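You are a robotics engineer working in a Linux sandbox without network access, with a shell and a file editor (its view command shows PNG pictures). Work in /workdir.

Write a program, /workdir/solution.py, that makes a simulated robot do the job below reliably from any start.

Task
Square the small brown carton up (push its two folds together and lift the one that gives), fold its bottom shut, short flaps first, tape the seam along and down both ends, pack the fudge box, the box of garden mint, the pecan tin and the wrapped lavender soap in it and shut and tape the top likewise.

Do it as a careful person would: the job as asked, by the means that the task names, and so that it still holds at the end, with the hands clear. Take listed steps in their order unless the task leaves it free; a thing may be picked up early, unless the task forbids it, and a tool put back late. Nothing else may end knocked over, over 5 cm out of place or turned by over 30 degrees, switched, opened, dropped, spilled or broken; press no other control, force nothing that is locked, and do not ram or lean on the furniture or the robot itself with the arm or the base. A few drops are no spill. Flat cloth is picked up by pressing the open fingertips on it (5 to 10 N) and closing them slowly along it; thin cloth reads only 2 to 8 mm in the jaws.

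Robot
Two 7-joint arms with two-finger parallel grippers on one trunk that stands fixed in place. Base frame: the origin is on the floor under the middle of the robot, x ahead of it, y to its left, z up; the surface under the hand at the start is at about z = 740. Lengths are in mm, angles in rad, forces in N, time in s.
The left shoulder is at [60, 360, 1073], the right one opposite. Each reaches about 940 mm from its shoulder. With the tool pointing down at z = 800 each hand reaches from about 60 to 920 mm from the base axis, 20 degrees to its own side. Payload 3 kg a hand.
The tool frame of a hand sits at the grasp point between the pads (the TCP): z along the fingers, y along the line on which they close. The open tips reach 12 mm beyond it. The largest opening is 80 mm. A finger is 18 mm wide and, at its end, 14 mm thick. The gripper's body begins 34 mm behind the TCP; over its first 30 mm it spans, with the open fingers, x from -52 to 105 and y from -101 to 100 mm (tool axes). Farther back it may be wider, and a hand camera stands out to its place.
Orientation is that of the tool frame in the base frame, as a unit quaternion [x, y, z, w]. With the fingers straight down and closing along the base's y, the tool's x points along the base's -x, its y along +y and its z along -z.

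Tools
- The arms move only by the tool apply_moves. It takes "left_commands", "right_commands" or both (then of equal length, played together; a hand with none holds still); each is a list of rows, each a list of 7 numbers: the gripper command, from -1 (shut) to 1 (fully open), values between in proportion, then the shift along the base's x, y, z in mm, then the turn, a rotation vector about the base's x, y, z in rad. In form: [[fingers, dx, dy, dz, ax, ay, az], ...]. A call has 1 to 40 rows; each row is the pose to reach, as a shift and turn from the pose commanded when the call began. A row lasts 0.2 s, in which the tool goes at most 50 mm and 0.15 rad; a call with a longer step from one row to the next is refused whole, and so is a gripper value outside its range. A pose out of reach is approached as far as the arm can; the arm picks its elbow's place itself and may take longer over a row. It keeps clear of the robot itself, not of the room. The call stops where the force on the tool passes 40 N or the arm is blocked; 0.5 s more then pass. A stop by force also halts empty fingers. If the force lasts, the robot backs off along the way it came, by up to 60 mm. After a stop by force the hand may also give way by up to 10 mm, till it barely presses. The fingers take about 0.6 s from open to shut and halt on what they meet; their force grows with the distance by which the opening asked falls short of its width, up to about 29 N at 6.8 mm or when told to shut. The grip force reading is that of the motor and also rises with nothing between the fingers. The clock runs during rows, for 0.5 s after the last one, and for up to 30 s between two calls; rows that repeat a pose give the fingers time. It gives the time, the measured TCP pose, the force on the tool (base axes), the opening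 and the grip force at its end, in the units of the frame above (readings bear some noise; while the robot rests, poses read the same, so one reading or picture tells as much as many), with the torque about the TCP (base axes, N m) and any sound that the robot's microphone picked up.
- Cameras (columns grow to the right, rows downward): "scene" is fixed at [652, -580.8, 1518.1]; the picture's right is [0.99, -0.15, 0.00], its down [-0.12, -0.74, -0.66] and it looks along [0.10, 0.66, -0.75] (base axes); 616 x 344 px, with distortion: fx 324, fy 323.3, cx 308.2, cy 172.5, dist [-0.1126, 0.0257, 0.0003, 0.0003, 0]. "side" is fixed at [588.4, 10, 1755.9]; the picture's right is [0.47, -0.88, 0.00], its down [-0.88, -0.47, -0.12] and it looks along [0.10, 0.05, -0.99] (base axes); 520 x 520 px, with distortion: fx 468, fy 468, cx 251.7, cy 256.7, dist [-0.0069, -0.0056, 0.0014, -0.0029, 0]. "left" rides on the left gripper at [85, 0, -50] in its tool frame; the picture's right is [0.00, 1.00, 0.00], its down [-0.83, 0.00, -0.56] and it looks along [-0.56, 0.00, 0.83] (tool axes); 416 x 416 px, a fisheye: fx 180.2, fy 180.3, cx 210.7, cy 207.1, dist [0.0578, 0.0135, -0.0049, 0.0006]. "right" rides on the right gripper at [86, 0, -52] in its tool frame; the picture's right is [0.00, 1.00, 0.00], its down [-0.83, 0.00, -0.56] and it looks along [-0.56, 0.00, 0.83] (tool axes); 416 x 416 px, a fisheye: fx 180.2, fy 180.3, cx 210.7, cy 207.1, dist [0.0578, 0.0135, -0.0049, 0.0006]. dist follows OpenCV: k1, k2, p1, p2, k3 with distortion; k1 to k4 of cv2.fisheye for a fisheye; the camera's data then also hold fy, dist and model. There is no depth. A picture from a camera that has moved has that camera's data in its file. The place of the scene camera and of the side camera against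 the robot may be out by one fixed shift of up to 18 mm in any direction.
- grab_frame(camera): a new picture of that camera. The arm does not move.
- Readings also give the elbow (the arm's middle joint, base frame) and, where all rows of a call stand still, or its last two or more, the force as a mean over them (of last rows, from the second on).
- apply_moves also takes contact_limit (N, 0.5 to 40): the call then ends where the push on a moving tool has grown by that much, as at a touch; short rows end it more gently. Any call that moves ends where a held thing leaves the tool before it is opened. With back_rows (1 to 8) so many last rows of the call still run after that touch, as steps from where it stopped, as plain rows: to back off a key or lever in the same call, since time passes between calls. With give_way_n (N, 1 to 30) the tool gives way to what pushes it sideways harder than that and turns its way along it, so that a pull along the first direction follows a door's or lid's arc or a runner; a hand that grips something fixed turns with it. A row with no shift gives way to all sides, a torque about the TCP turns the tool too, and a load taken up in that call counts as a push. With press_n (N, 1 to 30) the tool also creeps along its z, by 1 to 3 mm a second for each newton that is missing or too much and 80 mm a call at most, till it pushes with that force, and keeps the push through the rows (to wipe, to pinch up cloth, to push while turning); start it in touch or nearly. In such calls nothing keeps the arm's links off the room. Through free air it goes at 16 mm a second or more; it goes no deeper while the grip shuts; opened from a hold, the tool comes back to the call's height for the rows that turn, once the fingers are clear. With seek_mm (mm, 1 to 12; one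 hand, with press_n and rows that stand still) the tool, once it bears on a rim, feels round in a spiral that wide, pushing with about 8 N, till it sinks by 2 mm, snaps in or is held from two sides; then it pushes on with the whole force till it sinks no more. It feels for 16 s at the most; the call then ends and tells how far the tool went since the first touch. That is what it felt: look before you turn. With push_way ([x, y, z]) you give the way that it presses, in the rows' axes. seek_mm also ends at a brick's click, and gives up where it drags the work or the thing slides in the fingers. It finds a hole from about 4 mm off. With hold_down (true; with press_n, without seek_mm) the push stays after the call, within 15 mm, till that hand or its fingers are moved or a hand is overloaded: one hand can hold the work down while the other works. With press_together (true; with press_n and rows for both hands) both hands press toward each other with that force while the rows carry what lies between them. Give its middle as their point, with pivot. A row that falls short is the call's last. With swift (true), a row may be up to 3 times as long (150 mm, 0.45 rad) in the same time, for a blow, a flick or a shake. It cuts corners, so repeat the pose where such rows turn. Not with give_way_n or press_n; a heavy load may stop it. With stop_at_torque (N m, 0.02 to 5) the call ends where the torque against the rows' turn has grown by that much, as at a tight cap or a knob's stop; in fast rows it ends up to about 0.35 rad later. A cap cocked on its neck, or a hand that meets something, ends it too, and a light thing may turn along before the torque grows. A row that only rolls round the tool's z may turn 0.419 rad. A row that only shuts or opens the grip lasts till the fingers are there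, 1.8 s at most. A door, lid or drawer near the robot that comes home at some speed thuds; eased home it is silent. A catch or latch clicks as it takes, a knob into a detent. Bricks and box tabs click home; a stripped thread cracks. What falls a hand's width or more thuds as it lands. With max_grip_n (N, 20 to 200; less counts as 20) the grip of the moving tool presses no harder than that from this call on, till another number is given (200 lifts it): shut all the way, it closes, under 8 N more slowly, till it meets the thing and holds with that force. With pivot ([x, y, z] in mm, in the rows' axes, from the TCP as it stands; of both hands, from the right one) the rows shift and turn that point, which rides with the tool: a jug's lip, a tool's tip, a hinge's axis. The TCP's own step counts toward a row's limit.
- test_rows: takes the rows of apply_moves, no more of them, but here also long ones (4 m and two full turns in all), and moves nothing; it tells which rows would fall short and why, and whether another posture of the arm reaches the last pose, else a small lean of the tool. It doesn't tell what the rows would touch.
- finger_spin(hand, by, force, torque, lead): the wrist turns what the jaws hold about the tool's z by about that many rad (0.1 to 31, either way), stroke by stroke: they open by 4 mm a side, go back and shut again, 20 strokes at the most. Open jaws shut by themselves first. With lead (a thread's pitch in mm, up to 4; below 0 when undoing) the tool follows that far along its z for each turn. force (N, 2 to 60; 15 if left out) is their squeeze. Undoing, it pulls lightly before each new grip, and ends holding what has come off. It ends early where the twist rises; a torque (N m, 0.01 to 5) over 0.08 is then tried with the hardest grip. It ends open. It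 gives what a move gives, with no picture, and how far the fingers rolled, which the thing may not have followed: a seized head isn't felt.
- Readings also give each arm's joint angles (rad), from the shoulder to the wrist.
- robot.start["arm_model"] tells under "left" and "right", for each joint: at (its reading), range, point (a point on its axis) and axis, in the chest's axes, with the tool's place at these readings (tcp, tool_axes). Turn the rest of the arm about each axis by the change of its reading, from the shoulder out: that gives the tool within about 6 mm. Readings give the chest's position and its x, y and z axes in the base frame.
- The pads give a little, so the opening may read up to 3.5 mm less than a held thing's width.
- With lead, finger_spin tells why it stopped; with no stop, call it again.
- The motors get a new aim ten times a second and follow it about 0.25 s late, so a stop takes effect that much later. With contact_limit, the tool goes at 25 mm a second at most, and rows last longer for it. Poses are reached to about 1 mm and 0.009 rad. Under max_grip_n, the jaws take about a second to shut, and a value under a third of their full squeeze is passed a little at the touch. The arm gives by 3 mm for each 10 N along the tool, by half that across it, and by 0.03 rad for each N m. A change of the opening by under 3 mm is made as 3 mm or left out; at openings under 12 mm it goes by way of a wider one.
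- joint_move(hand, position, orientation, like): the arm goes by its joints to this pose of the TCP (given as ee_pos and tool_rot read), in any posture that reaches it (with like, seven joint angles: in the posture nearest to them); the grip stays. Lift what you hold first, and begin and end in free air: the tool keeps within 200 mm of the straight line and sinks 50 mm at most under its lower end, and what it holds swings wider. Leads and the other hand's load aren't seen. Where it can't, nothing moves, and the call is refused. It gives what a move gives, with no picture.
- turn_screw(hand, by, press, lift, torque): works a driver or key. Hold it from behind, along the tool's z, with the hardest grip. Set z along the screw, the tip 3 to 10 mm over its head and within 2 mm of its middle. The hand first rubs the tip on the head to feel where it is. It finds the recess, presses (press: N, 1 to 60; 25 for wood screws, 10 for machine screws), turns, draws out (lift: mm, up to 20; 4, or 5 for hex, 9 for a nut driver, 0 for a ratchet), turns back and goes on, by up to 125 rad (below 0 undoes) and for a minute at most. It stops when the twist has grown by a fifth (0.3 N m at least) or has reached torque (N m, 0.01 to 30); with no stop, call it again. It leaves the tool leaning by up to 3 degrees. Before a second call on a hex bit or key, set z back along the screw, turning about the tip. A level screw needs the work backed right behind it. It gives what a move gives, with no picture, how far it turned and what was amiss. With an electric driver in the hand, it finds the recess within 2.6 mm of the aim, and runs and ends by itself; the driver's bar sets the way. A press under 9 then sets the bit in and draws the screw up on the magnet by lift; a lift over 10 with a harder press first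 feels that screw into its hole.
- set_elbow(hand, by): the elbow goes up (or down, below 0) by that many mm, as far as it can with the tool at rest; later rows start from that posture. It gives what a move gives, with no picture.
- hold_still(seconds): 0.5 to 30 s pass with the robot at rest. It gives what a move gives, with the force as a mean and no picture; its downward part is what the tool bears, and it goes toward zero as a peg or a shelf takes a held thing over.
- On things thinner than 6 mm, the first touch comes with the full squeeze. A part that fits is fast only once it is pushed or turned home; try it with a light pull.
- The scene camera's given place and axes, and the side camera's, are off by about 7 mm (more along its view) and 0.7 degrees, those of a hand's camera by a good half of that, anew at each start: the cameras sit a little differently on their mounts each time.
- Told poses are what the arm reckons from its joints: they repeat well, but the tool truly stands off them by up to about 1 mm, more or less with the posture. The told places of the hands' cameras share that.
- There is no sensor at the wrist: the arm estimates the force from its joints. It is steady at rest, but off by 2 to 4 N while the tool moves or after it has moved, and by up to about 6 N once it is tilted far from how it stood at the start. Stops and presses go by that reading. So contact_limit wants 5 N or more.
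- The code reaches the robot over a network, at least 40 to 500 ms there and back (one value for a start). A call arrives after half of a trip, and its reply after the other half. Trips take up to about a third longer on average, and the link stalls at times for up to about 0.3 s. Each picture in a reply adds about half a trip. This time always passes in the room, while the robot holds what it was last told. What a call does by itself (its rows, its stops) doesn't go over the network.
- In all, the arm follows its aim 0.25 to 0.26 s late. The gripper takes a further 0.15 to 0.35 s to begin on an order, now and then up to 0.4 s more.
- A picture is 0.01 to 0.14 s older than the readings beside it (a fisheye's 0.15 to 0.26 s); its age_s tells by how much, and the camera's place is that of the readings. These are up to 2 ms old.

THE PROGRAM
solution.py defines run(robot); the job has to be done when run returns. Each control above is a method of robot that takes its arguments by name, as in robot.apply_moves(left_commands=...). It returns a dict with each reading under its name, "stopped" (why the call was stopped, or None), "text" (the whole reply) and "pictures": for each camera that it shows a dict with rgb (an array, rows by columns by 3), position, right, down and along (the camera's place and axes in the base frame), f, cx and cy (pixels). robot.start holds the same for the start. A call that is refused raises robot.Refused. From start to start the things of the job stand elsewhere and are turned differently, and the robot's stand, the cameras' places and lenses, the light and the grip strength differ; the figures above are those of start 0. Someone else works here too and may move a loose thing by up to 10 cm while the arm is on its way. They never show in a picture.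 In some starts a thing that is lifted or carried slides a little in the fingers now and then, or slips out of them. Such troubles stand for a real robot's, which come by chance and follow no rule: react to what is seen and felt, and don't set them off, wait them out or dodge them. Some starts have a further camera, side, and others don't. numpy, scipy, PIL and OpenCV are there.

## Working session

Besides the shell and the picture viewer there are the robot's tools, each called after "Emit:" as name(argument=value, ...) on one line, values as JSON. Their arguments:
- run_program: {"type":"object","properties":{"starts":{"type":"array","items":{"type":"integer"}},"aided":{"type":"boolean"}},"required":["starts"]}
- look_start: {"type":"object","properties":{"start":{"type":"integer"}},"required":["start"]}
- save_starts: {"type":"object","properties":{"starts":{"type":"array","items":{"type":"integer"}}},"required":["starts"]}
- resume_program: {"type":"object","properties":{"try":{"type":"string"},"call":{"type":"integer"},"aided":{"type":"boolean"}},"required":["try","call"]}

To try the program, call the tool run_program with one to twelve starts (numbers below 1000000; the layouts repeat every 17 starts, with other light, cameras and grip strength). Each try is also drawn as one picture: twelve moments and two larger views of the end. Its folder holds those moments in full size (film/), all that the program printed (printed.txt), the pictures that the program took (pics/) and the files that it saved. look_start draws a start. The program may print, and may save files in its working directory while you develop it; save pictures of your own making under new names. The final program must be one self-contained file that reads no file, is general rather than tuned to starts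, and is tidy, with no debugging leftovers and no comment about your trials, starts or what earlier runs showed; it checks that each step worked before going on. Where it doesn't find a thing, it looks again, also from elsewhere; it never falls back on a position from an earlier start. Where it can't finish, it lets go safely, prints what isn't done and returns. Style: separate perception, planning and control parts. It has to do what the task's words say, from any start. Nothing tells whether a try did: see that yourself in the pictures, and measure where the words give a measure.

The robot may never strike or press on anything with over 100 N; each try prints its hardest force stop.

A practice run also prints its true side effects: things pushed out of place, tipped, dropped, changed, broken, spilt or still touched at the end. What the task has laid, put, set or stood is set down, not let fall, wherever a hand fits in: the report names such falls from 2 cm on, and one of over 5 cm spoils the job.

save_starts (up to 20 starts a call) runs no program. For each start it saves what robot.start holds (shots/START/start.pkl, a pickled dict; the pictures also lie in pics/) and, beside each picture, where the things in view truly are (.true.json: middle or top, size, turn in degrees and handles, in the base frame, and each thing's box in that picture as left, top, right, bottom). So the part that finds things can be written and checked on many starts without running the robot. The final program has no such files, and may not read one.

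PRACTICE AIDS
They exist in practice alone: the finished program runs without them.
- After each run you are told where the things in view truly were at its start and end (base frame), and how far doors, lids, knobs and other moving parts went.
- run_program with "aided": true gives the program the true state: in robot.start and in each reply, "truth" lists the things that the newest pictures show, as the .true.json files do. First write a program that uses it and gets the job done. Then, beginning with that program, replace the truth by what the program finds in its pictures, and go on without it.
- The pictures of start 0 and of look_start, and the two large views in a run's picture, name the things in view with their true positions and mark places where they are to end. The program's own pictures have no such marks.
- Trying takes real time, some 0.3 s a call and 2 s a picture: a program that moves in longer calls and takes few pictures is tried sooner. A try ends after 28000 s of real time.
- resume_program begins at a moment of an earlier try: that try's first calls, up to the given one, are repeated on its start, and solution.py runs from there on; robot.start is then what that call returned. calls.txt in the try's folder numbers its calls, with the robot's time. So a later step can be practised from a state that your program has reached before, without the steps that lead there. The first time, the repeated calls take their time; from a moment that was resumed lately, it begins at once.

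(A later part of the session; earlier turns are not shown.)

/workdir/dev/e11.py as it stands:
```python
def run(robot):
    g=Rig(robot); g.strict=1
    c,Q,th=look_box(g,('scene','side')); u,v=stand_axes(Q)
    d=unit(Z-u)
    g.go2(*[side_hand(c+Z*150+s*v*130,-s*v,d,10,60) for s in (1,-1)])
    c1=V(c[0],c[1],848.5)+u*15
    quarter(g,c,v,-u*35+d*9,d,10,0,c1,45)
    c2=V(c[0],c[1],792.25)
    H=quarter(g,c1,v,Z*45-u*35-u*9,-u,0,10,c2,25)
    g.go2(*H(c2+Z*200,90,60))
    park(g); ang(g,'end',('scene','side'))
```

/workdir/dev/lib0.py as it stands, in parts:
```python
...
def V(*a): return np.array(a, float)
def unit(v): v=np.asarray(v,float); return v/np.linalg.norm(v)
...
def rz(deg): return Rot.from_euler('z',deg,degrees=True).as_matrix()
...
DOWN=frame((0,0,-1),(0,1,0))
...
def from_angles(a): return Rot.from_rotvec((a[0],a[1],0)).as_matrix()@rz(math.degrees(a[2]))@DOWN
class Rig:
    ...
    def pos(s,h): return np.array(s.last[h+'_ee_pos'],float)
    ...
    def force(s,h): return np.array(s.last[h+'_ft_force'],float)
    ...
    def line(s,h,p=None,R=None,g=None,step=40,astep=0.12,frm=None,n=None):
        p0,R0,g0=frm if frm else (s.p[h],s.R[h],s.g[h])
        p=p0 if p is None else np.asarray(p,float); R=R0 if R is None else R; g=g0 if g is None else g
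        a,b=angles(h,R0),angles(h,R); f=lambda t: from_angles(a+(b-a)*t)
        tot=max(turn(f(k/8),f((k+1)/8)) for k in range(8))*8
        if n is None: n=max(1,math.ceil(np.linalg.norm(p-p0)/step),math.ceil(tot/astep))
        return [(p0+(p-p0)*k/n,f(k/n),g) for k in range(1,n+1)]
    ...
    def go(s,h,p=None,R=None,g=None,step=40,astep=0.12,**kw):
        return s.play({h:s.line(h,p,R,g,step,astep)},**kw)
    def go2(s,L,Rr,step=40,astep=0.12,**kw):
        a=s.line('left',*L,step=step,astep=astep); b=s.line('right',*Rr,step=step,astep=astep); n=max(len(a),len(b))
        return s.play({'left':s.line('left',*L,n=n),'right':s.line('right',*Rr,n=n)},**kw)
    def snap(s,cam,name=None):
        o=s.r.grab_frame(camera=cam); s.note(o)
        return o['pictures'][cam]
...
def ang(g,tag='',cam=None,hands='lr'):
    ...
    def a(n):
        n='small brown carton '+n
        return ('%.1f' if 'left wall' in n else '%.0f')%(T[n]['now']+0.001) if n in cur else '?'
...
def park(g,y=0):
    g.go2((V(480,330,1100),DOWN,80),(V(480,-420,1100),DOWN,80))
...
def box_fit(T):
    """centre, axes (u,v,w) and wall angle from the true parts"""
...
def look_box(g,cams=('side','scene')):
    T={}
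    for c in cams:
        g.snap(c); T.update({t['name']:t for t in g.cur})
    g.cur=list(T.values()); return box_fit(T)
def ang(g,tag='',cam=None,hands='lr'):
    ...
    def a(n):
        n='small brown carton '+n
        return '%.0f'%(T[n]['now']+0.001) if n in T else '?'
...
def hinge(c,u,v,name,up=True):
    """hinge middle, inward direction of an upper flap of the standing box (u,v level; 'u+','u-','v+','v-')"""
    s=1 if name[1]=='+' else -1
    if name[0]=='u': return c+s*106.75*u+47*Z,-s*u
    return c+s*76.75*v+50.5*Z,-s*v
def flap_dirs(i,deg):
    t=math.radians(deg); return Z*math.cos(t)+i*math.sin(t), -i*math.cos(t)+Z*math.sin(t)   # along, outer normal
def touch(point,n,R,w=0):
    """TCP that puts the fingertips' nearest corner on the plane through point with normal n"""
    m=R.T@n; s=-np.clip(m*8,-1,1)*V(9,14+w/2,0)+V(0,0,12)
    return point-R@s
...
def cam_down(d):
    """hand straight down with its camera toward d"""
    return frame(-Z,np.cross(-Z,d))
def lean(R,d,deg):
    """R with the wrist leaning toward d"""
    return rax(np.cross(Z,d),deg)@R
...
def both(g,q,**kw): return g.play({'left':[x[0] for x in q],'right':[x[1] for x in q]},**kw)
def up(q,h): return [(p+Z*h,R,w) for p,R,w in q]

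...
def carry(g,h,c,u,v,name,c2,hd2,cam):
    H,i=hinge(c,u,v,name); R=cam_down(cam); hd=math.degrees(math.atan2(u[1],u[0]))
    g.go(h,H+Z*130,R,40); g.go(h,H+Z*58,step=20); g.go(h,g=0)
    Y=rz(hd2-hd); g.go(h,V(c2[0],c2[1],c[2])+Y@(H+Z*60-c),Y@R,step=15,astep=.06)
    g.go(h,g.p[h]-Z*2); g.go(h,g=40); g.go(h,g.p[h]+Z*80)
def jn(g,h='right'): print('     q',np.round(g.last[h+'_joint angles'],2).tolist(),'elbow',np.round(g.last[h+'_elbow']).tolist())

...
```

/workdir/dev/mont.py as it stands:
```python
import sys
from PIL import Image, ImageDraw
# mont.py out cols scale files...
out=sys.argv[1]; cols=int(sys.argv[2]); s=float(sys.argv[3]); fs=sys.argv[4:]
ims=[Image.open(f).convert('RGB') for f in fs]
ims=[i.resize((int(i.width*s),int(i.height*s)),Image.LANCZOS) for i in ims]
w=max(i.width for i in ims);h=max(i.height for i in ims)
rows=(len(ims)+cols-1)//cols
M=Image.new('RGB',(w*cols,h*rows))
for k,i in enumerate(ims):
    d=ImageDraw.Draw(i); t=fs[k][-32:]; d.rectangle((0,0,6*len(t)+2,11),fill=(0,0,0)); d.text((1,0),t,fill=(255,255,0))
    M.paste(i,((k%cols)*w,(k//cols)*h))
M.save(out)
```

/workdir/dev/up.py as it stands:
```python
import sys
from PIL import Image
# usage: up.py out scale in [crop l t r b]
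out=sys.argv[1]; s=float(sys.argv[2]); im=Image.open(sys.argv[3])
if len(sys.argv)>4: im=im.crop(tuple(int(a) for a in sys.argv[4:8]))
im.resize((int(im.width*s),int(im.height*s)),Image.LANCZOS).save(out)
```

Emit:
resume_program(try="047_start8", call=229, aided=true)

```text
start 8: the program crashed; ended at 479 s after 15 calls; force stops 0; side effects: none; picture: runs/051_start8/film.png
truly, at the start (base frame, mm): small brown carton middle [624.0, -102.0, 742.0], turned -88.0 degrees; fudge box middle [643.0, 136.0, 760.0], turned 53.0 degrees; small brown carton inside top [579.0, -103.0, 818.0], turned -88.0 degrees; box of garden mint middle [564.0, 197.0, 764.0], turned 53.0 degrees; pecan tin middle [702.0, 213.0, 763.0], turned 53.0 degrees; wrapped lavender soap middle [626.0, 271.0, 757.0], turned 53.0 degrees; small brown carton front bottom flap middle [535.0, -104.0, 742.0], turned to 0.0 degrees (shut 90.0, open 0.0); small brown carton left bottom flap middle [538.0, -74.0, 748.0], turned to 0.0 degrees (shut 90.0, open 0.0); small brown carton back bottom flap middle [539.0, -254.0, 751.0], turned to 0.0 degrees (shut 90.0, open 0.0); wooden gift tray middle [631.0, 202.0, 745.0], turned 53.0 degrees; small brown carton left wall middle [623.0, -71.0, 748.0], turned to 2.0 degrees (shut 90.0, open 0.0); small brown carton back wall middle [628.0, -251.0, 751.0], turned to 178.0 degrees (shut 90.0, open 0.0); small brown carton right bottom flap middle [543.0, -284.0, 744.0], turned to -0.0 degrees (shut 90.0, open 0.0); small brown carton right wall middle [628.0, -282.0, 744.0], turned to 2.0 degrees (shut 90.0, open 0.0); small brown carton left top flap middle [708.0, -69.0, 748.0], turned to 0.0 degrees (shut 90.0, open 0.0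); small brown carton front top flap middle [712.0, -99.0, 742.0], turned to 0.0 degrees (shut 90.0, open 0.0)
truly, at the end (base frame, mm): small brown carton middle [624.0, -180.0, 848.0], turned 81.0 degrees; fudge box middle [643.0, 136.0, 760.0], turned 53.0 degrees; small brown carton inside top [679.0, -111.0, 850.0], turned 81.0 degrees; box of garden mint middle [564.0, 197.0, 764.0], turned 53.0 degrees; pecan tin middle [702.0, 213.0, 763.0], turned 53.0 degrees; wrapped lavender soap middle [626.0, 271.0, 757.0], turned 53.0 degrees; small brown carton back wall middle [647.0, -28.0, 849.0], turned to 91.0 degrees (shut 90.0, open 0.0); small brown carton back top flap middle [559.0, -16.0, 849.0], turned to 1.0 degrees (shut 90.0, open 0.0); small brown carton back bottom flap middle [691.0, -74.0, 848.0], turned to 90.3 degrees (shut 90.0, open 0.0); small brown carton front top flap middle [536.0, -166.0, 848.0], turned to 1.3 degrees (shut 90.0, open 0.0); small brown carton front bottom flap middle [679.0, -150.0, 849.0], turned to 90.2 degrees (shut 90.0, open 0.0); small brown carton left bottom flap middle [681.0, -113.0, 917.0], turned to 90.0 degrees (shut 90.0, open 0.0); small brown carton left wall middle [635.0, -106.0, 955.0], turned to 89.0 degrees (shut 90.0, open 0.0); small brown carton left top flap middle [551.0, -93.0, 955.0], turned to 0.0 degrees (shut 90.0, open 0.0); small brown carton right bottom flap middle [682.0, -110.0, 780.0], turned to 90.0 degrees (shut 90.0, open 0.0); small brown carton right wall middle [636.0, -102.0, 742.0], turned to 89.0 degrees (shut 90.0, open 0.0)
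truly, parts that move: small brown carton front bottom flap turns from 90 (shut) to 0 (open) degrees: 0 at the start, 0 to 90.2 on the way, 90.2 at the end; small brown carton left bottom flap turns from 90 (shut) to 0 (open) degrees: 0 at the start, 0 to 90 on the way, 90 at the end; small brown carton back bottom flap turns from 90 (shut) to 0 (open) degrees: 0 at the start, 0 to 90.3 on the way, 90.3 at the end; small brown carton left wall turns from 90 (shut) to 0 (open) degrees: 2 at the start, 2 to 89 on the way, 89 at the end; small brown carton back wall turns from 90 (shut) to 0 (open) degrees: 178 at the start, 91 to 178 on the way, 91 at the end; small brown carton right bottom flap turns from 90 (shut) to 0 (open) degrees: -0 at the start, -0 to 90 on the way, 90 at the end; small brown carton right wall turns from 90 (shut) to 0 (open) degrees: 2 at the start, 2 to 89 on the way, 89 at the end; small brown carton left top flap turns from 90 (shut) to 0 (open) degrees: 0 at the start, 0 to 0 on the way, 0 at the end
[hold] W89.0 B 90,90,90,90 T 0,?,1,1 c[621,-103,866] u-9/-0 v-90 |l [598,-7,867] F[-1,7,1] |r [571,-189,868] F[2,-12,2]
[lift] W89.0 B 90,90,90,90 T 0,?,1,1 c[621,-103,911] u-9/-0 v-90 |l [599,-6,912] F[1,7,-1] |r [572,-188,913] F[0,-12,0]
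[roll] W88.9 B 90,90,90,90 T 0,?,1,1 c[636,-105,911] u-157/-90 v0 |l [650,-15,946] F[0,5,1] |r [623,-195,946] F[0,-11,0]
     q [-0.39, 0.99, 0.87, 1.71, 1.13, 1.02, 1.56] elbow [355.0, 414.0, 1202.0]
     q [0.41, 0.56, -0.51, 2.12, 1.8, 1.74, 1.34] elbow [286.0, -306.0, 1303.0]
[down] W88.9 B 90,90,90,90 T 0,0,1,1 c[636,-106,850] u-144/-90 v0 |l [650,-16,885] F[-1,6,3] |r [623,-195,884] F[1,-14,3]
[free] W89.0 B 90,90,90,90 T 0,0,1,1 c[635,-104,848] u80/-89 v-0 |l [651,4,884] F[-2,-5,0] |r [619,-214,885] F[2,-1,1]
   SHORT left [28.7 -4.1 -8.1] left hand out of reach, approached as far as the arm can: row 6 (row 6: joint 7 at its end (1 is at the shoulder); short by 0.0 mm and 0.052 rad)
Traceback (most recent call last):
  File "solution.py", line 357, in run
    H=quarter(g,c1,v,Z*45-u*35-u*9,-u,0,10,c2,25)
  File "solution.py", line 343, in quarter
    g.go2(*hands(c,0,20)); g.go2(*hands(c,0,-sq),step=8); ang(g,'hold','scene')
    ~~~~~^^^^^^^^^^^^^^^^
  File "solution.py", line 79, in go2
    return s.play({'left':s.line('left',*L,n=n),'right':s.line('right',*Rr,n=n)},**kw)
           ~~~~~~^^^^^^^^^^^^^^^^^^^^^^^^^^^^^^^^^^^^^^^^^^^^^^^^^^^^^^^^^^^^^^^^^^^^^
  File "solution.py", line 56, in play
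    if np.linalg.norm(s.pos(h)-s.p[h])>5+0.7*np.linalg.norm(s.force(h)) and not o['stopped']: print('   SHORT',h,s.pos(h)-s.p[h],' / '.join(extra)[:200]); s.sync(h); assert not getattr(s,'strict',0),'short'
                                                                                                                                                                             ^^^^^^^^^^^^^^^^^^^^^^^^^
AssertionError: short
```

```bash
cd /workdir; python3 - <<'EOF'
s=open('dev/lib0.py').read()
s=s.replace("f=lambda t: from_angles(a+(b-a)*t)\n","f=lambda t: from_angles(a+(b-a)*t)\n        if R0[2,2]>-0.5 and R[2,2]>-0.5: rv=Rot.from_matrix(R@R0.T).as_rotvec(); f=lambda t: Rot.from_rotvec(rv*t).as_matrix()@R0\n")
open('dev/lib0.py','w').write(s)
EOF
cat dev/lib0.py dev/e11.py > solution.py; cat dev/ik.py
```

```text
import pickle, numpy as np, math, sys
sys.path.insert(0,'/workdir/dev')
from lib0 import *
from scipy.optimize import least_squares
S=pickle.load(open('/workdir/shots/8/start.pkl','rb')); M=S['arm_model']; CH=np.array([0,0,1073.])
def rod(a,t):
    K=np.array([[0,-a[2],a[1]],[a[2],0,-a[0]],[-a[1],a[0],0]]); return np.eye(3)+math.sin(t)*K+(1-math.cos(t))*K@K
def fk(h,q):
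    m=M[h]; R=np.eye(3); t=np.zeros(3); P=[];A=[]
    for i in range(7):
        a=unit(m['axis'][i]); p=np.array(m['point'][i]); P.append(R@p+t+CH); A.append(R@a)
        r=rod(a,q[i]-m['at'][i]); t=t+R@(p-r@p); R=R@r
    return R@np.array(m['tcp'])+t+CH,R@np.array(m['tool_axes']).T,np.array(P),np.array(A)
def step(h,q,p,R,it=30):
    rg=np.array(M[h]['range']); q=np.array(q,float); mid=rg.mean(1); half=(rg[:,1]-rg[:,0])/2
    for _ in range(it):
        a,B,P,A=fk(h,q); e=np.r_[(p-a)/300,Rot.from_matrix(R@B.T).as_rotvec()]
        J=np.vstack([np.cross(A,a-P).T/300,A.T]); z=(q-mid)/half
        w=np.clip(1-np.abs(z)**8,0.02,1); Jw=J*w
        Ji=(w[:,None]*Jw.T)@np.linalg.inv(Jw@Jw.T+1e-4*np.eye(6))
        dq=Ji@e+(np.eye(7)-Ji@J)@(-0.08*z**3*half)
        q=np.clip(q+dq*min(1,0.2/(np.abs(dq).max()+1e-9)),rg[:,0],rg[:,1])
    a,B,P,A=fk(h,q)
    return q,np.linalg.norm(p-a),np.degrees(np.linalg.norm(Rot.from_matrix(R@B.T).as_rotvec())),P
def follow(h,poses,q=None,quiet=False,n=12):
    q=M[h]['at'] if q is None else q; out=[]
    for p,R in [x[:2] for x in poses]:
        p0,R0=fk(h,q)[:2]; rv=Rot.from_matrix(R@R0.T).as_rotvec()
        for k in range(1,n+1): q,e,ea,P=step(h,q,p0+(p-p0)*k/n,Rot.from_rotvec(rv*k/n).as_matrix()@R0,5 if k<n else 30)
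        rg=np.array(M[h]['range']); mg=np.minimum(q-rg[:,0],rg[:,1]-q)
        out.append((e,ea,mg.min(),int(mg.argmin())+1))
        if not quiet: print(h,np.round(p),'err %.0f %.0f'%(e,ea),'q',np.round(q,2).tolist(),'margin %.2f j%d'%(mg.min(),mg.argmin()+1),'elbow',np.round(P[3]),'wrist',np.round(P[5]))
    return q,out
```

Emit:
resume_program(try="047_start8", call=229, aided=true)

```text
start 8: the program ran to its end; ended at 501 s after 29 calls; force stops 0; side effects: none; picture: runs/052_start8/film.png
truly, at the start (base frame, mm): small brown carton middle [624.0, -102.0, 742.0], turned -88.0 degrees; fudge box middle [643.0, 136.0, 760.0], turned 53.0 degrees; small brown carton inside top [579.0, -103.0, 818.0], turned -88.0 degrees; box of garden mint middle [564.0, 197.0, 764.0], turned 53.0 degrees; pecan tin middle [702.0, 213.0, 763.0], turned 53.0 degrees; wrapped lavender soap middle [626.0, 271.0, 757.0], turned 53.0 degrees; small brown carton front bottom flap middle [535.0, -104.0, 742.0], turned to 0.0 degrees (shut 90.0, open 0.0); small brown carton left bottom flap middle [538.0, -74.0, 748.0], turned to 0.0 degrees (shut 90.0, open 0.0); small brown carton back bottom flap middle [539.0, -254.0, 751.0], turned to 0.0 degrees (shut 90.0, open 0.0); wooden gift tray middle [631.0, 202.0, 745.0], turned 53.0 degrees; small brown carton left wall middle [623.0, -71.0, 748.0], turned to 2.0 degrees (shut 90.0, open 0.0); small brown carton back wall middle [628.0, -251.0, 751.0], turned to 178.0 degrees (shut 90.0, open 0.0); small brown carton right bottom flap middle [543.0, -284.0, 744.0], turned to -0.0 degrees (shut 90.0, open 0.0); small brown carton right wall middle [628.0, -282.0, 744.0], turned to 2.0 degrees (shut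 90.0, open 0.0); small brown carton left top flap middle [708.0, -69.0, 748.0], turned to 0.0 degrees (shut 90.0, open 0.0); small brown carton front top flap middle [712.0, -99.0, 742.0], turned to 0.0 degrees (shut 90.0, open 0.0)
truly, at the end (base frame, mm): small brown carton middle [609.0, -179.0, 792.0], turned 171.0 degrees; fudge box middle [643.0, 136.0, 760.0], turned 53.0 degrees; small brown carton inside top [621.0, -103.0, 748.0], turned 171.0 degrees; box of garden mint middle [564.0, 197.0, 764.0], turned 53.0 degrees; pecan tin middle [702.0, 213.0, 763.0], turned 53.0 degrees; wrapped lavender soap middle [626.0, 271.0, 757.0], turned 53.0 degrees; lid middle [650.0, 560.0, 1010.0], turned 90.0 degrees; small brown carton front top flap middle [609.0, -178.0, 881.0], turned to 1.2 degrees (shut 90.0, open 0.0); water bottle middle [650.0, 560.0, 906.0], turned 90.0 degrees; fish oil capsule middle [370.0, 563.0, 810.0], turned 2.0 degrees; blue tape gun middle [665.0, -481.0, 769.0], turned -3.0 degrees; fish oil capsule middle [370.0, 583.0, 810.0], turned 2.0 degrees; pill dish middle [370.0, 580.0, 810.0], turned 0.0 degrees; small brown carton right top flap middle [514.0, -86.0, 877.0], turned to 0.0 degrees (shut 90.0, open 0.0); wooden gift tray middle [631.0, 202.0, 745.0], turned 53.0 degrees; fish oil capsule middle [370.0, 603.0, 810.0], turned 2.0 degrees
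truly, parts that move: small brown carton front bottom flap turns from 90 (shut) to 0 (open) degrees: 0 at the start, 0 to 90.2 on the way, 90.2 at the end; small brown carton left bottom flap turns from 90 (shut) to 0 (open) degrees: 0 at the start, 0 to 90 on the way, 90 at the end; small brown carton back bottom flap turns from 90 (shut) to 0 (open) degrees: 0 at the start, 0 to 90.3 on the way, 90.3 at the end; small brown carton left wall turns from 90 (shut) to 0 (open) degrees: 2 at the start, 2 to 89 on the way, 89 at the end; small brown carton back wall turns from 90 (shut) to 0 (open) degrees: 178 at the start, 91 to 178 on the way, 91 at the end; small brown carton right bottom flap turns from 90 (shut) to 0 (open) degrees: -0 at the start, -0 to 90 on the way, 90 at the end; small brown carton right wall turns from 90 (shut) to 0 (open) degrees: 2 at the start, 2 to 89 on the way, 89 at the end; small brown carton left top flap turns from 90 (shut) to 0 (open) degrees: 0 at the start, 0 to 0 on the way, 0 at the end
[hold] W89.0 B 90,90,90,90 T 0,?,1,1 c[621,-103,866] u-9/-0 v-90 |l [599,-6,868] F[0,7,2] |r [572,-188,868] F[-1,-12,2]
[lift] W89.0 B 90,90,90,90 T 0,?,1,1 c[622,-103,911] u-9/-0 v-90 |l [600,-6,912] F[0,6,-2] |r [572,-188,912] F[0,-11,1]
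[roll] W88.9 B 90,90,90,90 T 0,?,1,1 c[636,-105,911] u-167/-90 v0 |l [650,-15,946] F[0,6,1] |r [623,-195,945] F[1,-11,0]
     q [-0.39, 0.99, 0.87, 1.71, 1.14, 1.02, 1.56] elbow [355.0, 414.0, 1203.0]
     q [0.42, 0.56, -0.52, 2.12, 1.81, 1.74, 1.34] elbow [286.0, -305.0, 1302.0]
[down] W88.9 B 90,90,90,90 T 0,0,1,1 c[636,-105,850] u173/-90 v0 |l [650,-15,885] F[1,6,4] |r [623,-195,884] F[-1,-12,4]
[free] W89.0 B 90,90,90,90 T 0,0,1,1 c[635,-107,848] u83/-89 v0 |l [651,4,885] F[-1,-4,0] |r [619,-214,885] F[2,-2,3]
[hold] W88.9 B 90,90,90,90 T 0,0,1,1 c[637,-105,849] u87/-89 v0 |l [616,-10,893] F[-2,7,2] |r [588,-190,894] F[0,-13,5]
[lift] W89.0 B 90,90,90,90 T 0,?,1,1 c[637,-105,873] u90/-90 v0 |l [616,-10,917] F[0,5,-2] |r [589,-190,919] F[1,-10,3]
[roll] W89.0 B 90,90,90,90 T 0,0,1,1 c[622,-104,873] u171/-0 v89 |l [679,-19,910] F[-3,7,0] |r [653,-202,911] F[4,-10,1]
     q [-0.31, 1.04, 0.84, 1.58, 0.94, 0.92, 0.92] elbow [365.0, 395.0, 1184.0]
     q [0.5, 0.66, -0.61, 2.01, 1.8, 1.65, 0.61] elbow [300.0, -283.0, 1280.0]
[down] W89.0 B 90,90,90,90 T 0,?,1,1 c[622,-104,793] u171/-0 v89 |l [679,-19,830] F[-1,8,2] |r [653,-202,830] F[3,-12,1]
[free] W89.0 B 90,90,90,90 T 0,?,1,1 c[620,-103,792] u171/0 v90 |l [681,1,830] F[-1,-4,0] |r [648,-220,831] F[2,0,3]
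[end] W90.0 B ?,?,?,? T ?,0,1,? c[620,-103,792] u171/-0 v90 |l [480,331,1101] F[0,2,1] |r [480,-420,1100] F[0,0,0]
```

```bash
cd /workdir; tail -5 runs/052_start8/calls.txt; cat >> dev/lib0.py <<'EOF'

def near_axes(Q,hd):
    u=unit(Q[:,0]*V(1,1,0)); u=u*np.sign(u@rz(hd)[:,0]); return u,np.cross(Z,u)
def inner_pose(c,u,v,s,deg,gap=0,w=50):
    H,i=hinge(c,u,v,'v+' if s>0 else 'v-'); R=lean(cam_down(-i),-i,8)
    d,n=flap_dirs(i,deg); r=np.interp(-deg,[0,60,110],[56,52,48])
    return touch(H+d*r-n*(1.75+gap),-n,R,w),R,w
def spread(g,c,u,v,top=110,hold=3):
    P=lambda a,gap=0:[inner_pose(c,u,v,s,-a,gap) for s in (1,-1)]
    g.go2(*up(P(0,10),70)); g.go2(*P(0,10),step=15); ang(g,'in')
    both(g,[P(a) for a in range(0,51,5)]); ang(g,50,'scene')
    both(g,[P(a) for a in range(55,top+1,5)]); ang(g,top,'scene'); g.r.hold_still(seconds=hold)
    both(g,[P(a,4) for a in range(top-10,40,-10)]); g.go2(*up(P(45,4),90)); ang(g,'spread','scene')
EOF
cat > dev/e12.py <<'EOF'
def run(robot):
    g=Rig(robot); g.strict=1
    c,Q,th=look_box(g,('scene','side')); u,v=near_axes(Q,0)
    spread(g,c,u,v); jn(g,'left'); jn(g)
    g.go('left',V(480,330,1100),DOWN,80)
    c,Q,th=look_box(g,('scene','side')); u,v=near_axes(Q,0)
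    carry(g,'right',c,u,v,'u+',V(640,-110,0),-90,-v); jn(g); park(g)
    c,Q,th=look_box(g,('scene','side')); u,v=near_axes(Q,-90); ang(g,'yawed')
    for be,v0,zT,du in ((12,-6,790,0),(38,42,787,0),(12,-6,790,4),(12,-6,790,-4),(12,-6,790,7),(38,42,787,6),(38,42,787,-6)):
        c,Q,th=look_box(g,('scene',)); u,v=near_axes(Q,-90)
        R=lean(cam_down(v),-v,be); p=c+v*v0+u*du; p[2]=zT
        g.go('left',p+Z*150,R,50); g.go('left',p+Z*110); f0=g.force('left')
        ok=g.go('left',p,step=5,contact_limit=7); ang(g,'be%d du%d %s'%(be,du,ok),'scene',hands='l'); print('   moved',box_fit({t['name']:t for t in g.cur})[0]-c,g.force('left')-f0)
        g.go('left',p+Z*150)
EOF
cat dev/lib0.py dev/e12.py > solution.py
```

```text
254 494.1 s grab_frame
255 496.0 s apply_moves
256 500.4 s apply_moves
257 500.5 s grab_frame
258 500.7 s grab_frame
```

Emit:
resume_program(try="052_start8", call=256, aided=true)

```text
start 8: the program crashed; ended at 605 s after 65 calls; force stops 0; side effects: cp carton right top is still touched; cp carton front top is still touched; picture: runs/053_start8/film.png
truly, at the start (base frame, mm): small brown carton middle [624.0, -102.0, 742.0], turned -88.0 degrees; fudge box middle [643.0, 136.0, 760.0], turned 53.0 degrees; small brown carton inside top [579.0, -103.0, 818.0], turned -88.0 degrees; box of garden mint middle [564.0, 197.0, 764.0], turned 53.0 degrees; pecan tin middle [702.0, 213.0, 763.0], turned 53.0 degrees; wrapped lavender soap middle [626.0, 271.0, 757.0], turned 53.0 degrees; small brown carton front bottom flap middle [535.0, -104.0, 742.0], turned to 0.0 degrees (shut 90.0, open 0.0); small brown carton left bottom flap middle [538.0, -74.0, 748.0], turned to 0.0 degrees (shut 90.0, open 0.0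); small brown carton back bottom flap middle [539.0, -254.0, 751.0], turned to 0.0 degrees (shut 90.0, open 0.0); wooden gift tray middle [631.0, 202.0, 745.0], turned 53.0 degrees; small brown carton left wall middle [623.0, -71.0, 748.0], turned to 2.0 degrees (shut 90.0, open 0.0); small brown carton back wall middle [628.0, -251.0, 751.0], turned to 178.0 degrees (shut 90.0, open 0.0); small brown carton right bottom flap middle [543.0, -284.0, 744.0], turned to -0.0 degrees (shut 90.0, open 0.0); small brown carton right wall middle [628.0, -282.0, 744.0], turned to 2.0 degrees (shut 90.0, open 0.0); small brown carton left top flap middle [708.0, -69.0, 748.0], turned to 0.0 degrees (shut 90.0, open 0.0); small brown carton front top flap middle [712.0, -99.0, 742.0], turned to 0.0 degrees (shut 90.0, open 0.0)
truly, at the end (base frame, mm): small brown carton middle [572.0, -107.0, 792.0], turned 84.0 degrees; fudge box middle [643.0, 136.0, 760.0], turned 53.0 degrees; small brown carton inside top [649.0, -115.0, 748.0], turned 84.0 degrees; box of garden mint middle [564.0, 197.0, 764.0], turned 53.0 degrees; pecan tin middle [702.0, 213.0, 763.0], turned 53.0 degrees; wrapped lavender soap middle [626.0, 271.0, 757.0], turned 53.0 degrees; small brown carton back wall middle [726.0, -121.0, 793.0], turned to 91.0 degrees (shut 90.0, open 0.0); small brown carton back bottom flap middle [688.0, -117.0, 742.0], turned to 90.2 degrees (shut 90.0, open 0.0); small brown carton right bottom flap middle [657.0, -46.0, 746.0], turned to 89.9 degrees (shut 90.0, open 0.0); small brown carton left bottom flap middle [641.0, -182.0, 746.0], turned to 89.9 degrees (shut 90.0, open 0.0); small brown carton front bottom flap middle [610.0, -111.0, 742.0], turned to 90.1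 degrees (shut 90.0, open 0.0); small brown carton back top flap middle [759.0, -124.0, 861.0], turned to -61.6 degrees (shut 90.0, open 0.0); small brown carton right wall middle [661.0, -7.0, 792.0], turned to 89.0 degrees (shut 90.0, open 0.0); small brown carton left wall middle [638.0, -220.0, 793.0], turned to 89.0 degrees (shut 90.0, open 0.0); small brown carton right top flap middle [660.0, -7.0, 877.0], turned to -0.7 degrees (shut 90.0, open 0.0); small brown carton left top flap middle [637.0, -221.0, 878.0], turned to -1.4 degrees (shut 90.0, open 0.0)
truly, parts that move: small brown carton front bottom flap turns from 90 (shut) to 0 (open) degrees: 0 at the start, 0 to 90.2 on the way, 90.1 at the end; small brown carton left bottom flap turns from 90 (shut) to 0 (open) degrees: 0 at the start, 0 to 90 on the way, 89.9 at the end; small brown carton back bottom flap turns from 90 (shut) to 0 (open) degrees: 0 at the start, 0 to 90.3 on the way, 90.2 at the end; small brown carton left wall turns from 90 (shut) to 0 (open) degrees: 2 at the start, 2 to 89 on the way, 89 at the end; small brown carton back wall turns from 90 (shut) to 0 (open) degrees: 178 at the start, 91 to 178 on the way, 91 at the end; small brown carton right bottom flap turns from 90 (shut) to 0 (open) degrees: -0 at the start, -0 to 90 on the way, 89.9 at the end; small brown carton right wall turns from 90 (shut) to 0 (open) degrees: 2 at the start, 2 to 89 on the way, 89 at the end; small brown carton left top flap turns from 90 (shut) to 0 (open) degrees: 0 at the start, -1.5 to 0 on the way, -1.4 at the end
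 T 0,0,-61,-62 c[619,-103,792] u171/-0 v90 |l [635,-2,987] F[0,0,2] |r [605,-205,988] F[0,0,0]
     q [-0.26, 0.7, 0.99, 1.66, -0.51, 1.04, -0.88] elbow [308.0, 356.0, 1286.0]
     q [0.83, 0.16, -0.59, 2.14, 0.3, 0.84, -1.37] elbow [173.0, -305.0, 1375.0]
     q [1.16, 0.43, -0.99, 1.98, 0.44, 0.96, -0.05] elbow [192.0, -230.0, 1342.0]
[yawed] W89.0 B ?,?,?,? T -0,?,-61,? c[642,-109,792] u89/0 v90 |l [480,329,1099] F[1,2,1] |r [479,-420,1099] F[0,-1,-1]
[be12 du0 True] W89.0 B 90,90,90,90 T -0,?,-61,-62 c[642,-109,792] u89/0 v90 |l [635,-110,789] F[0,2,2]
   moved [-0.3  0.1  0.2] [0.1 0.9 0.7]
[be38 du0 False] W89.0 B 90,90,90,90 T -0,-0,?,-62 c[649,-109,792] u86/-0 v90 |l [684,-113,798] F[0,1,1]
   moved [ 7.5 -0.5  0.1] [-1.8  0.9  1.8]
[be12 du4 True] W89.0 B 90,90,90,90 T -1,?,-61,-62 c[649,-110,792] u86/0 v90 |l [642,-114,791] F[0,0,1]
   moved [-0.5 -0.8  0.1] [-0.5 -0.5  0.3]
[be12 du-4 True] W89.0 B 90,90,90,90 T ?,-1,-61,-62 c[648,-109,792] u86/-0 v90 |l [642,-107,790] F[0,1,2]
   moved [-0.6  1.4  0.1] [0.  0.8 1. ]
[be12 du7 True] W89.0 B 90,90,90,90 T -1,?,-61,-62 c[647,-112,792] u86/0 v90 |l [641,-116,791] F[1,1,2]
   moved [-0.9 -3.3  0.1] [-0.9 -0.2  1.8]
[be38 du6 True] W89.0 B 90,90,90,90 T -1,-2,?,-62 c[648,-116,793] u85/-0 v90 |l [689,-123,792] F[0,4,0]
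   moved [ 1.  -3.7  0.3] [-0.3  2.7  0.5]
   SHORT left [ 0.1 -3.3  7.8] the left forearm leant on something, up to 26 N
Traceback (most recent call last):
  File "solution.py", line 375, in run
    ok=g.go('left',p,step=5,contact_limit=7); ang(g,'be%d du%d %s'%(be,du,ok),'scene',hands='l'); print('   moved',box_fit({t['name']:t for t in g.cur})[0]-c,g.force('left')-f0)
  File "solution.py", line 77, in go
    return s.play({h:s.line(h,p,R,g,step,astep)},**kw)
           ~~~~~~^^^^^^^^^^^^^^^^^^^^^^^^^^^^^^^^^^^^^
  File "solution.py", line 56, in play
    if np.linalg.norm(s.pos(h)-s.p[h])>5+0.7*np.linalg.norm(s.force(h)) and not o['stopped']: print('   SHORT',h,s.pos(h)-s.p[h],' / '.join(extra)[:200]); s.sync(h); assert not getattr(s,'strict',0),'short'
                                                                                                                                                                             ^^^^^^^^^^^^^^^^^^^^^^^^^
AssertionError: short
```

```bash
cd /workdir; R=runs/053_start8; head -c 900 $R/printed.txt; ls $R/pics/*scene.png | tail -14; set -- $(ls $R/pics/*scene.png | tail -12); python3 dev/up.py v/a.png 3 $2 150 20 420 270;  python3 dev/up.py v/b.png 3 $4 150 20 420 270; python3 dev/mont.py v/1.png 2 1 v/a.png v/b.png; grep -n apply $R/calls.txt | sed -n 1,400p | tail -45 | tr '\n' ' '
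```

```text
[in] W89.0 B ?,90,90,90 T 0,0,1,1 c[619,-102,792] u171/0 v90 |l [628,-47,910] F[0,0,1] |r [611,-160,912] F[-1,-1,0]
[50] W89.0 B 90,?,90,90 T 0,0,-46,-47 c[619,-103,792] u171/-0 v90 |l [636,2,893] F[-1,-3,6] |r [604,-209,893] F[1,4,5]
[110] W89.0 B 90,90,90,90 T 0,0,-107,-109 c[619,-103,792] u171/0 v90 |l [641,28,840] F[-2,-1,7] |r [601,-233,842] F[2,2,7]
[spread] W89.0 B 90,?,90,90 T 0,0,-61,-62 c[619,-103,792] u171/-0 v90 |l [635,-2,987] F[0,0,2] |r [605,-205,988] F[0,0,0]
     q [-0.26, 0.7, 0.99, 1.66, -0.51, 1.04, -0.88] elbow [308.0, 356.0, 1286.0]
     q [0.83, 0.16, -0.59, 2.14, 0.3, 0.84, -1.37] elbow [173.0, -305.0, 1375.0]
     q [1.16, 0.43, -0.99, 1.98, 0.44, 0.96, -0.05] elbow [192.0, -230.0, 1342.0]
[yawed] W89.0 B ?,?,?,? T -0,?,-61,? c[642,-109,792] u89/0 v90 |l [480,329,1099] F[1,2,1] |r [479,-420,1099] F[0,-1,-1]
[be12 du0 True] W89.0 B 90,90,90,90 T -0,?,-61,-62 c[642runs/053_start8/pics/327_scene.png
runs/053_start8/pics/329_scene.png
runs/053_start8/pics/333_scene.png
runs/053_start8/pics/335_scene.png
runs/053_start8/pics/339_scene.png
runs/053_start8/pics/341_scene.png
runs/053_start8/pics/345_scene.png
runs/053_start8/pics/347_scene.png
runs/053_start8/pics/351_scene.png
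runs/053_start8/pics/353_scene.png
runs/053_start8/pics/357_scene.png
runs/053_start8/pics/359_scene.png
runs/053_start8/pics/363_scene.png
runs/053_start8/pics/365_scene.png
253:253 494.0 s apply_moves 255:255 496.0 s apply_moves 256:256 500.4 s apply_moves 259:259 504.6 s apply_moves 260:260 506.2 s apply_moves 261:261 509.1 s apply_moves 263:263 512.3 s apply_moves 266:266 517.9 s apply_moves 267:267 519.3 s apply_moves 269:269 523.1 s apply_moves 272:272 524.9 s apply_moves 273:273 526.3 s apply_moves 274:274 527.5 s apply_moves 275:275 533.0 s apply_moves 276:276 533.8 s apply_moves 277:277 535.2 s apply_moves 278:278 536.2 s apply_moves 279:279 538.4 s apply_moves 283:283 545.1 s apply_moves 284:284 545.9 s apply_moves 285:285 550.9 s apply_moves 287:287 552.6 s apply_moves 289:289 554.4 s apply_moves 290:290 555.3 s apply_moves 291:291 560.5 s apply_moves 293:293 562.1 s apply_moves 295:295 563.8 s apply_moves 296:296 564.6 s apply_moves 297:297 569.6 s apply_moves 299:299 571.2 s apply_moves 301:301 572.4 s apply_moves 302:302 573.3 s apply_moves 303:303 578.5 s apply_moves 305:305 580.1 s apply_moves 307:307 581.1 s apply_moves 308:308 582.1 s apply_moves 309:309 587.1 s apply_moves 311:311 588.7 s apply_moves 313:313 590.3 s apply_moves 314:314 591.2 s apply_moves 315:315 596.2 s apply_moves 317:317 597.9 s apply_moves 319:319 598.8 s apply_moves 320:320 599.8 s apply_moves 321:321 604.8 s apply_moves 
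```

View /workdir/v/1.png

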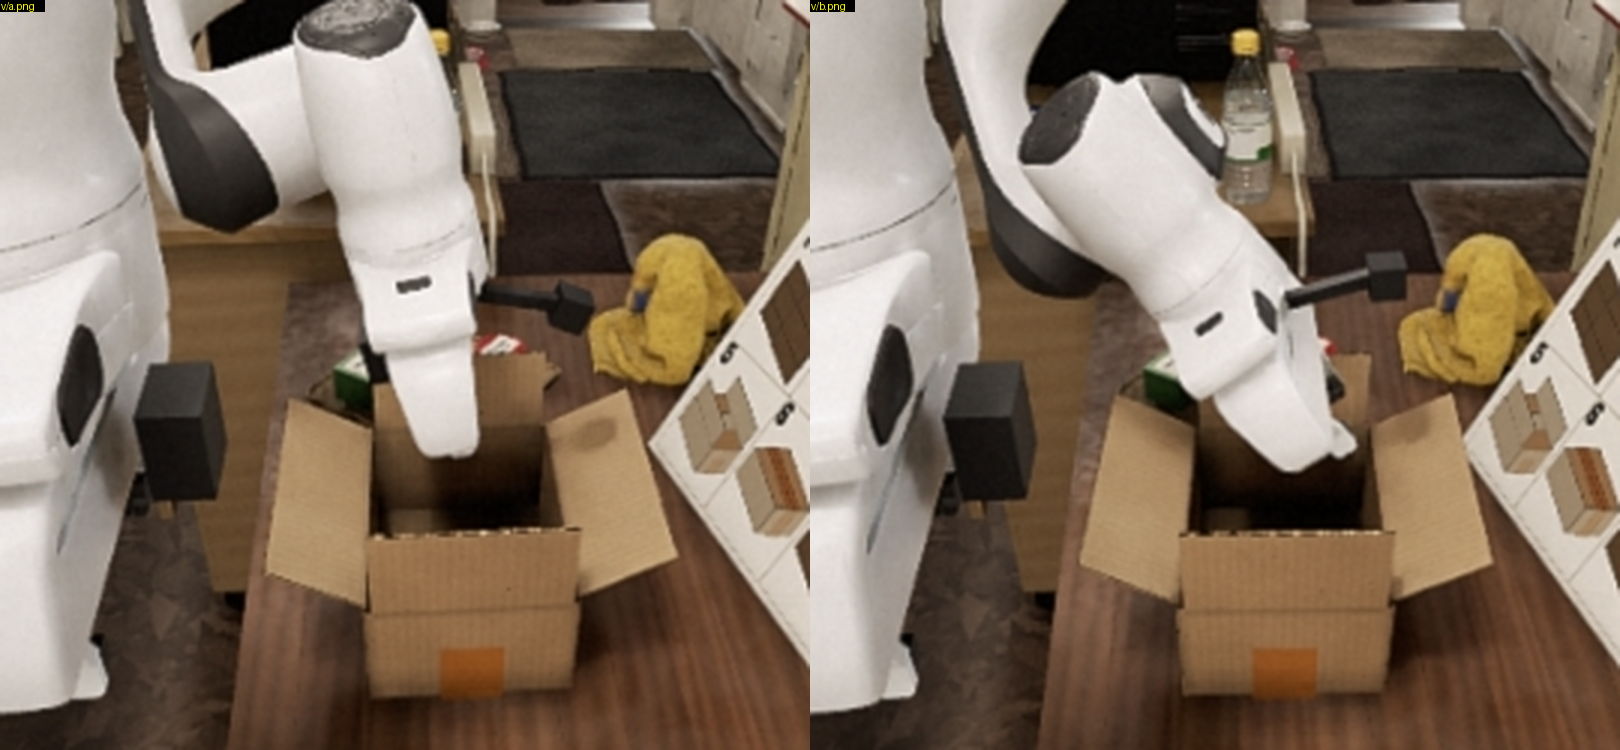

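```bash
cd /workdir; cat >> dev/lib0.py <<'EOF'

ITEMS=(('fudge box',50,78,32,12,-6,27,790),('box of garden mint',72,48,40,24,40,0,789),('pecan tin',55,55,38,18,40,0,827),('wrapped lavender soap',50,74,26,10,-8,25,804))
def pick(g,name,wid,ln,ht,be,off):
    t=g.truth[name]; C=V(*t['centre']); k=0 if abs(t['size'][0]-ln)<1 else 1
    d=rz(t['yaw'])[:,k]; away=unit((C-V(60,360,0))*V(1,1,0))
    d=away if wid==ln else d*np.sign(d@away)
    R=lean(cam_down(d),-d,be); p=C+d*off+Z*(ht/2+2)
    g.go('left',p+Z*90,R,min(80,wid+20)); g.go('left',p+Z*25); g.go('left',p,step=10); g.go('left',g=0,max_grip_n=20)
    g.go('left',p+Z*30,step=15); g.go('left',p+Z*200); g.snap('left'); t=g.truth[name]
    print(name,'w',g.last['left_gripper_width'],g.last['left_grip_force'],'F',g.force('left'),'held at',V(*t['centre'])-g.pos('left'),t['tilt'])
def place(g,name,c,u,v,wid,be,v0,zT):
    R=lean(cam_down(v),-v,be); p=c+v*v0; p[2]=zT; q=p.copy(); q[2]=965
    g.go('left',q,R); q[2]=900; g.go('left',q,step=10); ok=g.go('left',p,step=8); f=g.force('left'); g.snap('left'); a=V(*g.truth[name]['centre'])
    g.go('left',g=min(80,wid+14)); q[2]=965; g.go('left',p+Z*30,step=10); g.go('left',q,step=25); g.snap('left'); t=g.truth[name]
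    print('  placed',ok,f,'uv',(V(*t['centre'])-c)@np.c_[u,v],'z',t['foot_top_z'],'fell',a[2]-t['centre'][2],'tilt',t['tilt'],'yaw',t['yaw'])
EOF
cat > dev/e12.py <<'EOF'
def run(robot):
    g=Rig(robot); g.strict=1
    c,Q,th=look_box(g,('scene','side')); u,v=near_axes(Q,0)
    spread(g,c,u,v,125)
    g.go('left',V(480,330,1100),DOWN,80)
    c,Q,th=look_box(g,('scene','side')); u,v=near_axes(Q,0)
    carry(g,'right',c,u,v,'u+',V(640,-110,0),-110,-v); jn(g); park(g)
    for name,wid,ln,ht,be,v0,off,zT in ITEMS:
        c,Q,th=look_box(g,('scene','side')); u,v=near_axes(Q,-90); ang(g,'box',hands='')
        pick(g,name,wid,ln,ht,be,off); place(g,name,c,u,v,wid,be,v0,zT)
    park(g); ang(g,'end',('scene','side'))
EOF
cat dev/lib0.py dev/e12.py > solution.py
```

```text
(no output)
```

Emit:
resume_program(try="052_start8", call=256, aided=true)

```text
start 8: the program crashed; ended at 637 s after 88 calls; force stops 1, the hardest at 50 N; side effects: cp tray was pushed out of place; cp carton left top is still touched; cp carton right top is still touched; wrapped lavender soap was let fall 3 cm into its place; picture: runs/054_start8/film.png
truly, at the start (base frame, mm): small brown carton middle [624.0, -102.0, 742.0], turned -88.0 degrees; fudge box middle [643.0, 136.0, 760.0], turned 53.0 degrees; small brown carton inside top [579.0, -103.0, 818.0], turned -88.0 degrees; box of garden mint middle [564.0, 197.0, 764.0], turned 53.0 degrees; pecan tin middle [702.0, 213.0, 763.0], turned 53.0 degrees; wrapped lavender soap middle [626.0, 271.0, 757.0], turned 53.0 degrees; small brown carton front bottom flap middle [535.0, -104.0, 742.0], turned to 0.0 degrees (shut 90.0, open 0.0); small brown carton left bottom flap middle [538.0, -74.0, 748.0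], turned to 0.0 degrees (shut 90.0, open 0.0); small brown carton back bottom flap middle [539.0, -254.0, 751.0], turned to 0.0 degrees (shut 90.0, open 0.0); wooden gift tray middle [631.0, 202.0, 745.0], turned 53.0 degrees; small brown carton left wall middle [623.0, -71.0, 748.0], turned to 2.0 degrees (shut 90.0, open 0.0); small brown carton back wall middle [628.0, -251.0, 751.0], turned to 178.0 degrees (shut 90.0, open 0.0); small brown carton right bottom flap middle [543.0, -284.0, 744.0], turned to -0.0 degrees (shut 90.0, open 0.0); small brown carton right wall middle [628.0, -282.0, 744.0], turned to 2.0 degrees (shut 90.0, open 0.0); small brown carton left top flap middle [708.0, -69.0, 748.0], turned to 0.0 degrees (shut 90.0, open 0.0); small brown carton front top flap middle [712.0, -99.0, 742.0], turned to 0.0 degrees (shut 90.0, open 0.0)
truly, at the end (base frame, mm): small brown carton middle [565.0, -170.0, 792.0], turned 66.0 degrees; fudge box middle [643.0, -110.0, 772.0], turned -24.0 degrees; small brown carton inside top [635.0, -201.0, 748.0], turned 66.0 degrees; box of garden mint middle [703.0, -156.0, 767.0], turned 67.0 degrees; pecan tin middle [686.0, 341.0, 763.0], turned 56.0 degrees; wrapped lavender soap middle [599.0, -211.0, 759.0], turned 66.0 degrees; small brown carton left wall middle [592.0, -298.0, 792.0], turned to 89.0 degrees (shut 90.0, open 0.0); small brown carton left bottom flap middle [607.0, -263.0, 745.0], turned to 89.7 degrees (shut 90.0, open 0.0); small brown carton front bottom flap middle [600.0, -186.0, 742.0], turned to 90.0 degrees (shut 90.0, open 0.0); small brown carton back wall middle [706.0, -231.0, 792.0], turned to 91.0 degrees (shut 90.0, open 0.0); small brown carton back bottom flap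 middle [671.0, -215.0, 742.0], turned to 90.0 degrees (shut 90.0, open 0.0); small brown carton right top flap middle [664.0, -138.0, 843.0], turned to 84.8 degrees (shut 90.0, open 0.0); small brown carton left top flap middle [583.0, -320.0, 869.0], turned to -38.0 degrees (shut 90.0, open 0.0); small brown carton front top flap middle [532.0, -155.0, 857.0], turned to -69.2 degrees (shut 90.0, open 0.0); small brown carton right bottom flap middle [664.0, -138.0, 745.0], turned to 89.7 degrees (shut 90.0, open 0.0); small brown carton back top flap middle [739.0, -245.0, 857.0], turned to -69.2 degrees (shut 90.0, open 0.0)
truly, parts that move: small brown carton front bottom flap turns from 90 (shut) to 0 (open) degrees: 0 at the start, 0 to 90.2 on the way, 90 at the end; small brown carton left bottom flap turns from 90 (shut) to 0 (open) degrees: 0 at the start, 0 to 90 on the way, 89.7 at the end; small brown carton back bottom flap turns from 90 (shut) to 0 (open) degrees: 0 at the start, 0 to 90.3 on the way, 90 at the end; small brown carton left wall turns from 90 (shut) to 0 (open) degrees: 2 at the start, 2 to 89 on the way, 89 at the end; small brown carton back wall turns from 90 (shut) to 0 (open) degrees: 178 at the start, 91 to 178 on the way, 91 at the end; small brown carton right bottom flap turns from 90 (shut) to 0 (open) degrees: -0 at the start, -0 to 90 on the way, 89.7 at the end; small brown carton right wall turns from 90 (shut) to 0 (open) degrees: 2 at the start, 2 to 89 on the way, 89 at the end; small brown carton left top flap turns from 90 (shut) to 0 (open) degrees: 0 at the start, -38 to 0 on the way, -38 at the end
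 0,0,-70,-70 c[619,-103,792] u172/0 v90 |l [634,-2,987] F[1,1,1] |r [604,-204,988] F[0,0,0]
     q [1.37, 0.37, -1.16, 2.11, 0.43, 0.92, 0.32] elbow [162.0, -233.0, 1356.0]
[box] W89.0 B ?,?,?,? T -0,?,-70,? c[641,-109,792] u69/0 v90
fudge box w 48.3 18.6 F [ 0.5  1.4 -0.3] held at [-15.9 -20.8 -17.2] 0
  placed True [1.4 1.3 0.2] uv [  0.3 -32.2] z [743.0, 776.0] fell 12.0 tilt 0 yaw -22.0
[box] W89.0 B 90,?,90,90 T -0,0,-70,-70 c[641,-109,792] u69/-0 v90
box of garden mint w 70.0 18.2 F [ 0.8  0.2 -1. ] held at [  0.1   0.1 -21.5] 0
  placed True [1.6 2.4 1. ] uv [ 1.3 39.6] z [747.0, 787.0] fell 0.0 tilt 0 yaw 69.0
[box] W89.0 B 90,90,?,90 T -0,0,-70,-70 c[642,-110,792] u69/0 v90
   STOP stopped in row 4 (left hand): the held thing left the tool; the commanded pose is now the measured o
pecan tin w 4.4 5.8 F [-0.6  0.   0.1] held at [ -14.5  128.7 -169.2] 0
   STOP stopped in row 7 (left hand): the force on the tool passed its limit at 50 N (the readings are from 
  placed False [0.8 1.5 3.3] uv [-436.2 -121. ] z [744.0, 782.0] fell 0.0 tilt 0 yaw 56.0
[box] W89.0 B ?,90,90,90 T -1,25,-69,-69 c[629,-220,792] u66/0 v90
wrapped lavender soap w 49.6 18.6 F [ 0.9  0.2 -1.8] held at [-20.6  14.1 -13.6] 0
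   SHORT left [-1.3 -5.4 15.5] 
Traceback (most recent call last):
  File "solution.py", line 387, in run
    pick(g,name,wid,ln,ht,be,off); place(g,name,c,u,v,wid,be,v0,zT)
                                   ~~~~~^^^^^^^^^^^^^^^^^^^^^^^^^^^
  File "solution.py", line 376, in place
    g.go('left',g=min(80,wid+14)); q[2]=965; g.go('left',p+Z*30,step=10); g.go('left',q,step=25); g.snap('left'); t=g.truth[name]
    ~~~~^^^^^^^^^^^^^^^^^^^^^^^^^
  File "solution.py", line 77, in go
    return s.play({h:s.line(h,p,R,g,step,astep)},**kw)
           ~~~~~~^^^^^^^^^^^^^^^^^^^^^^^^^^^^^^^^^^^^^
  File "solution.py", line 56, in play
    if np.linalg.norm(s.pos(h)-s.p[h])>5+0.7*np.linalg.norm(s.force(h)) and not o['stopped']: print('   SHORT',h,s.pos(h)-s.p[h],' / '.join(extra)[:200]); s.sync(h); assert not getattr(s,'strict',0),'short'
                                                                                                                                                                             ^^^^^^^^^^^^^^^^^^^^^^^^^
AssertionError: short
```

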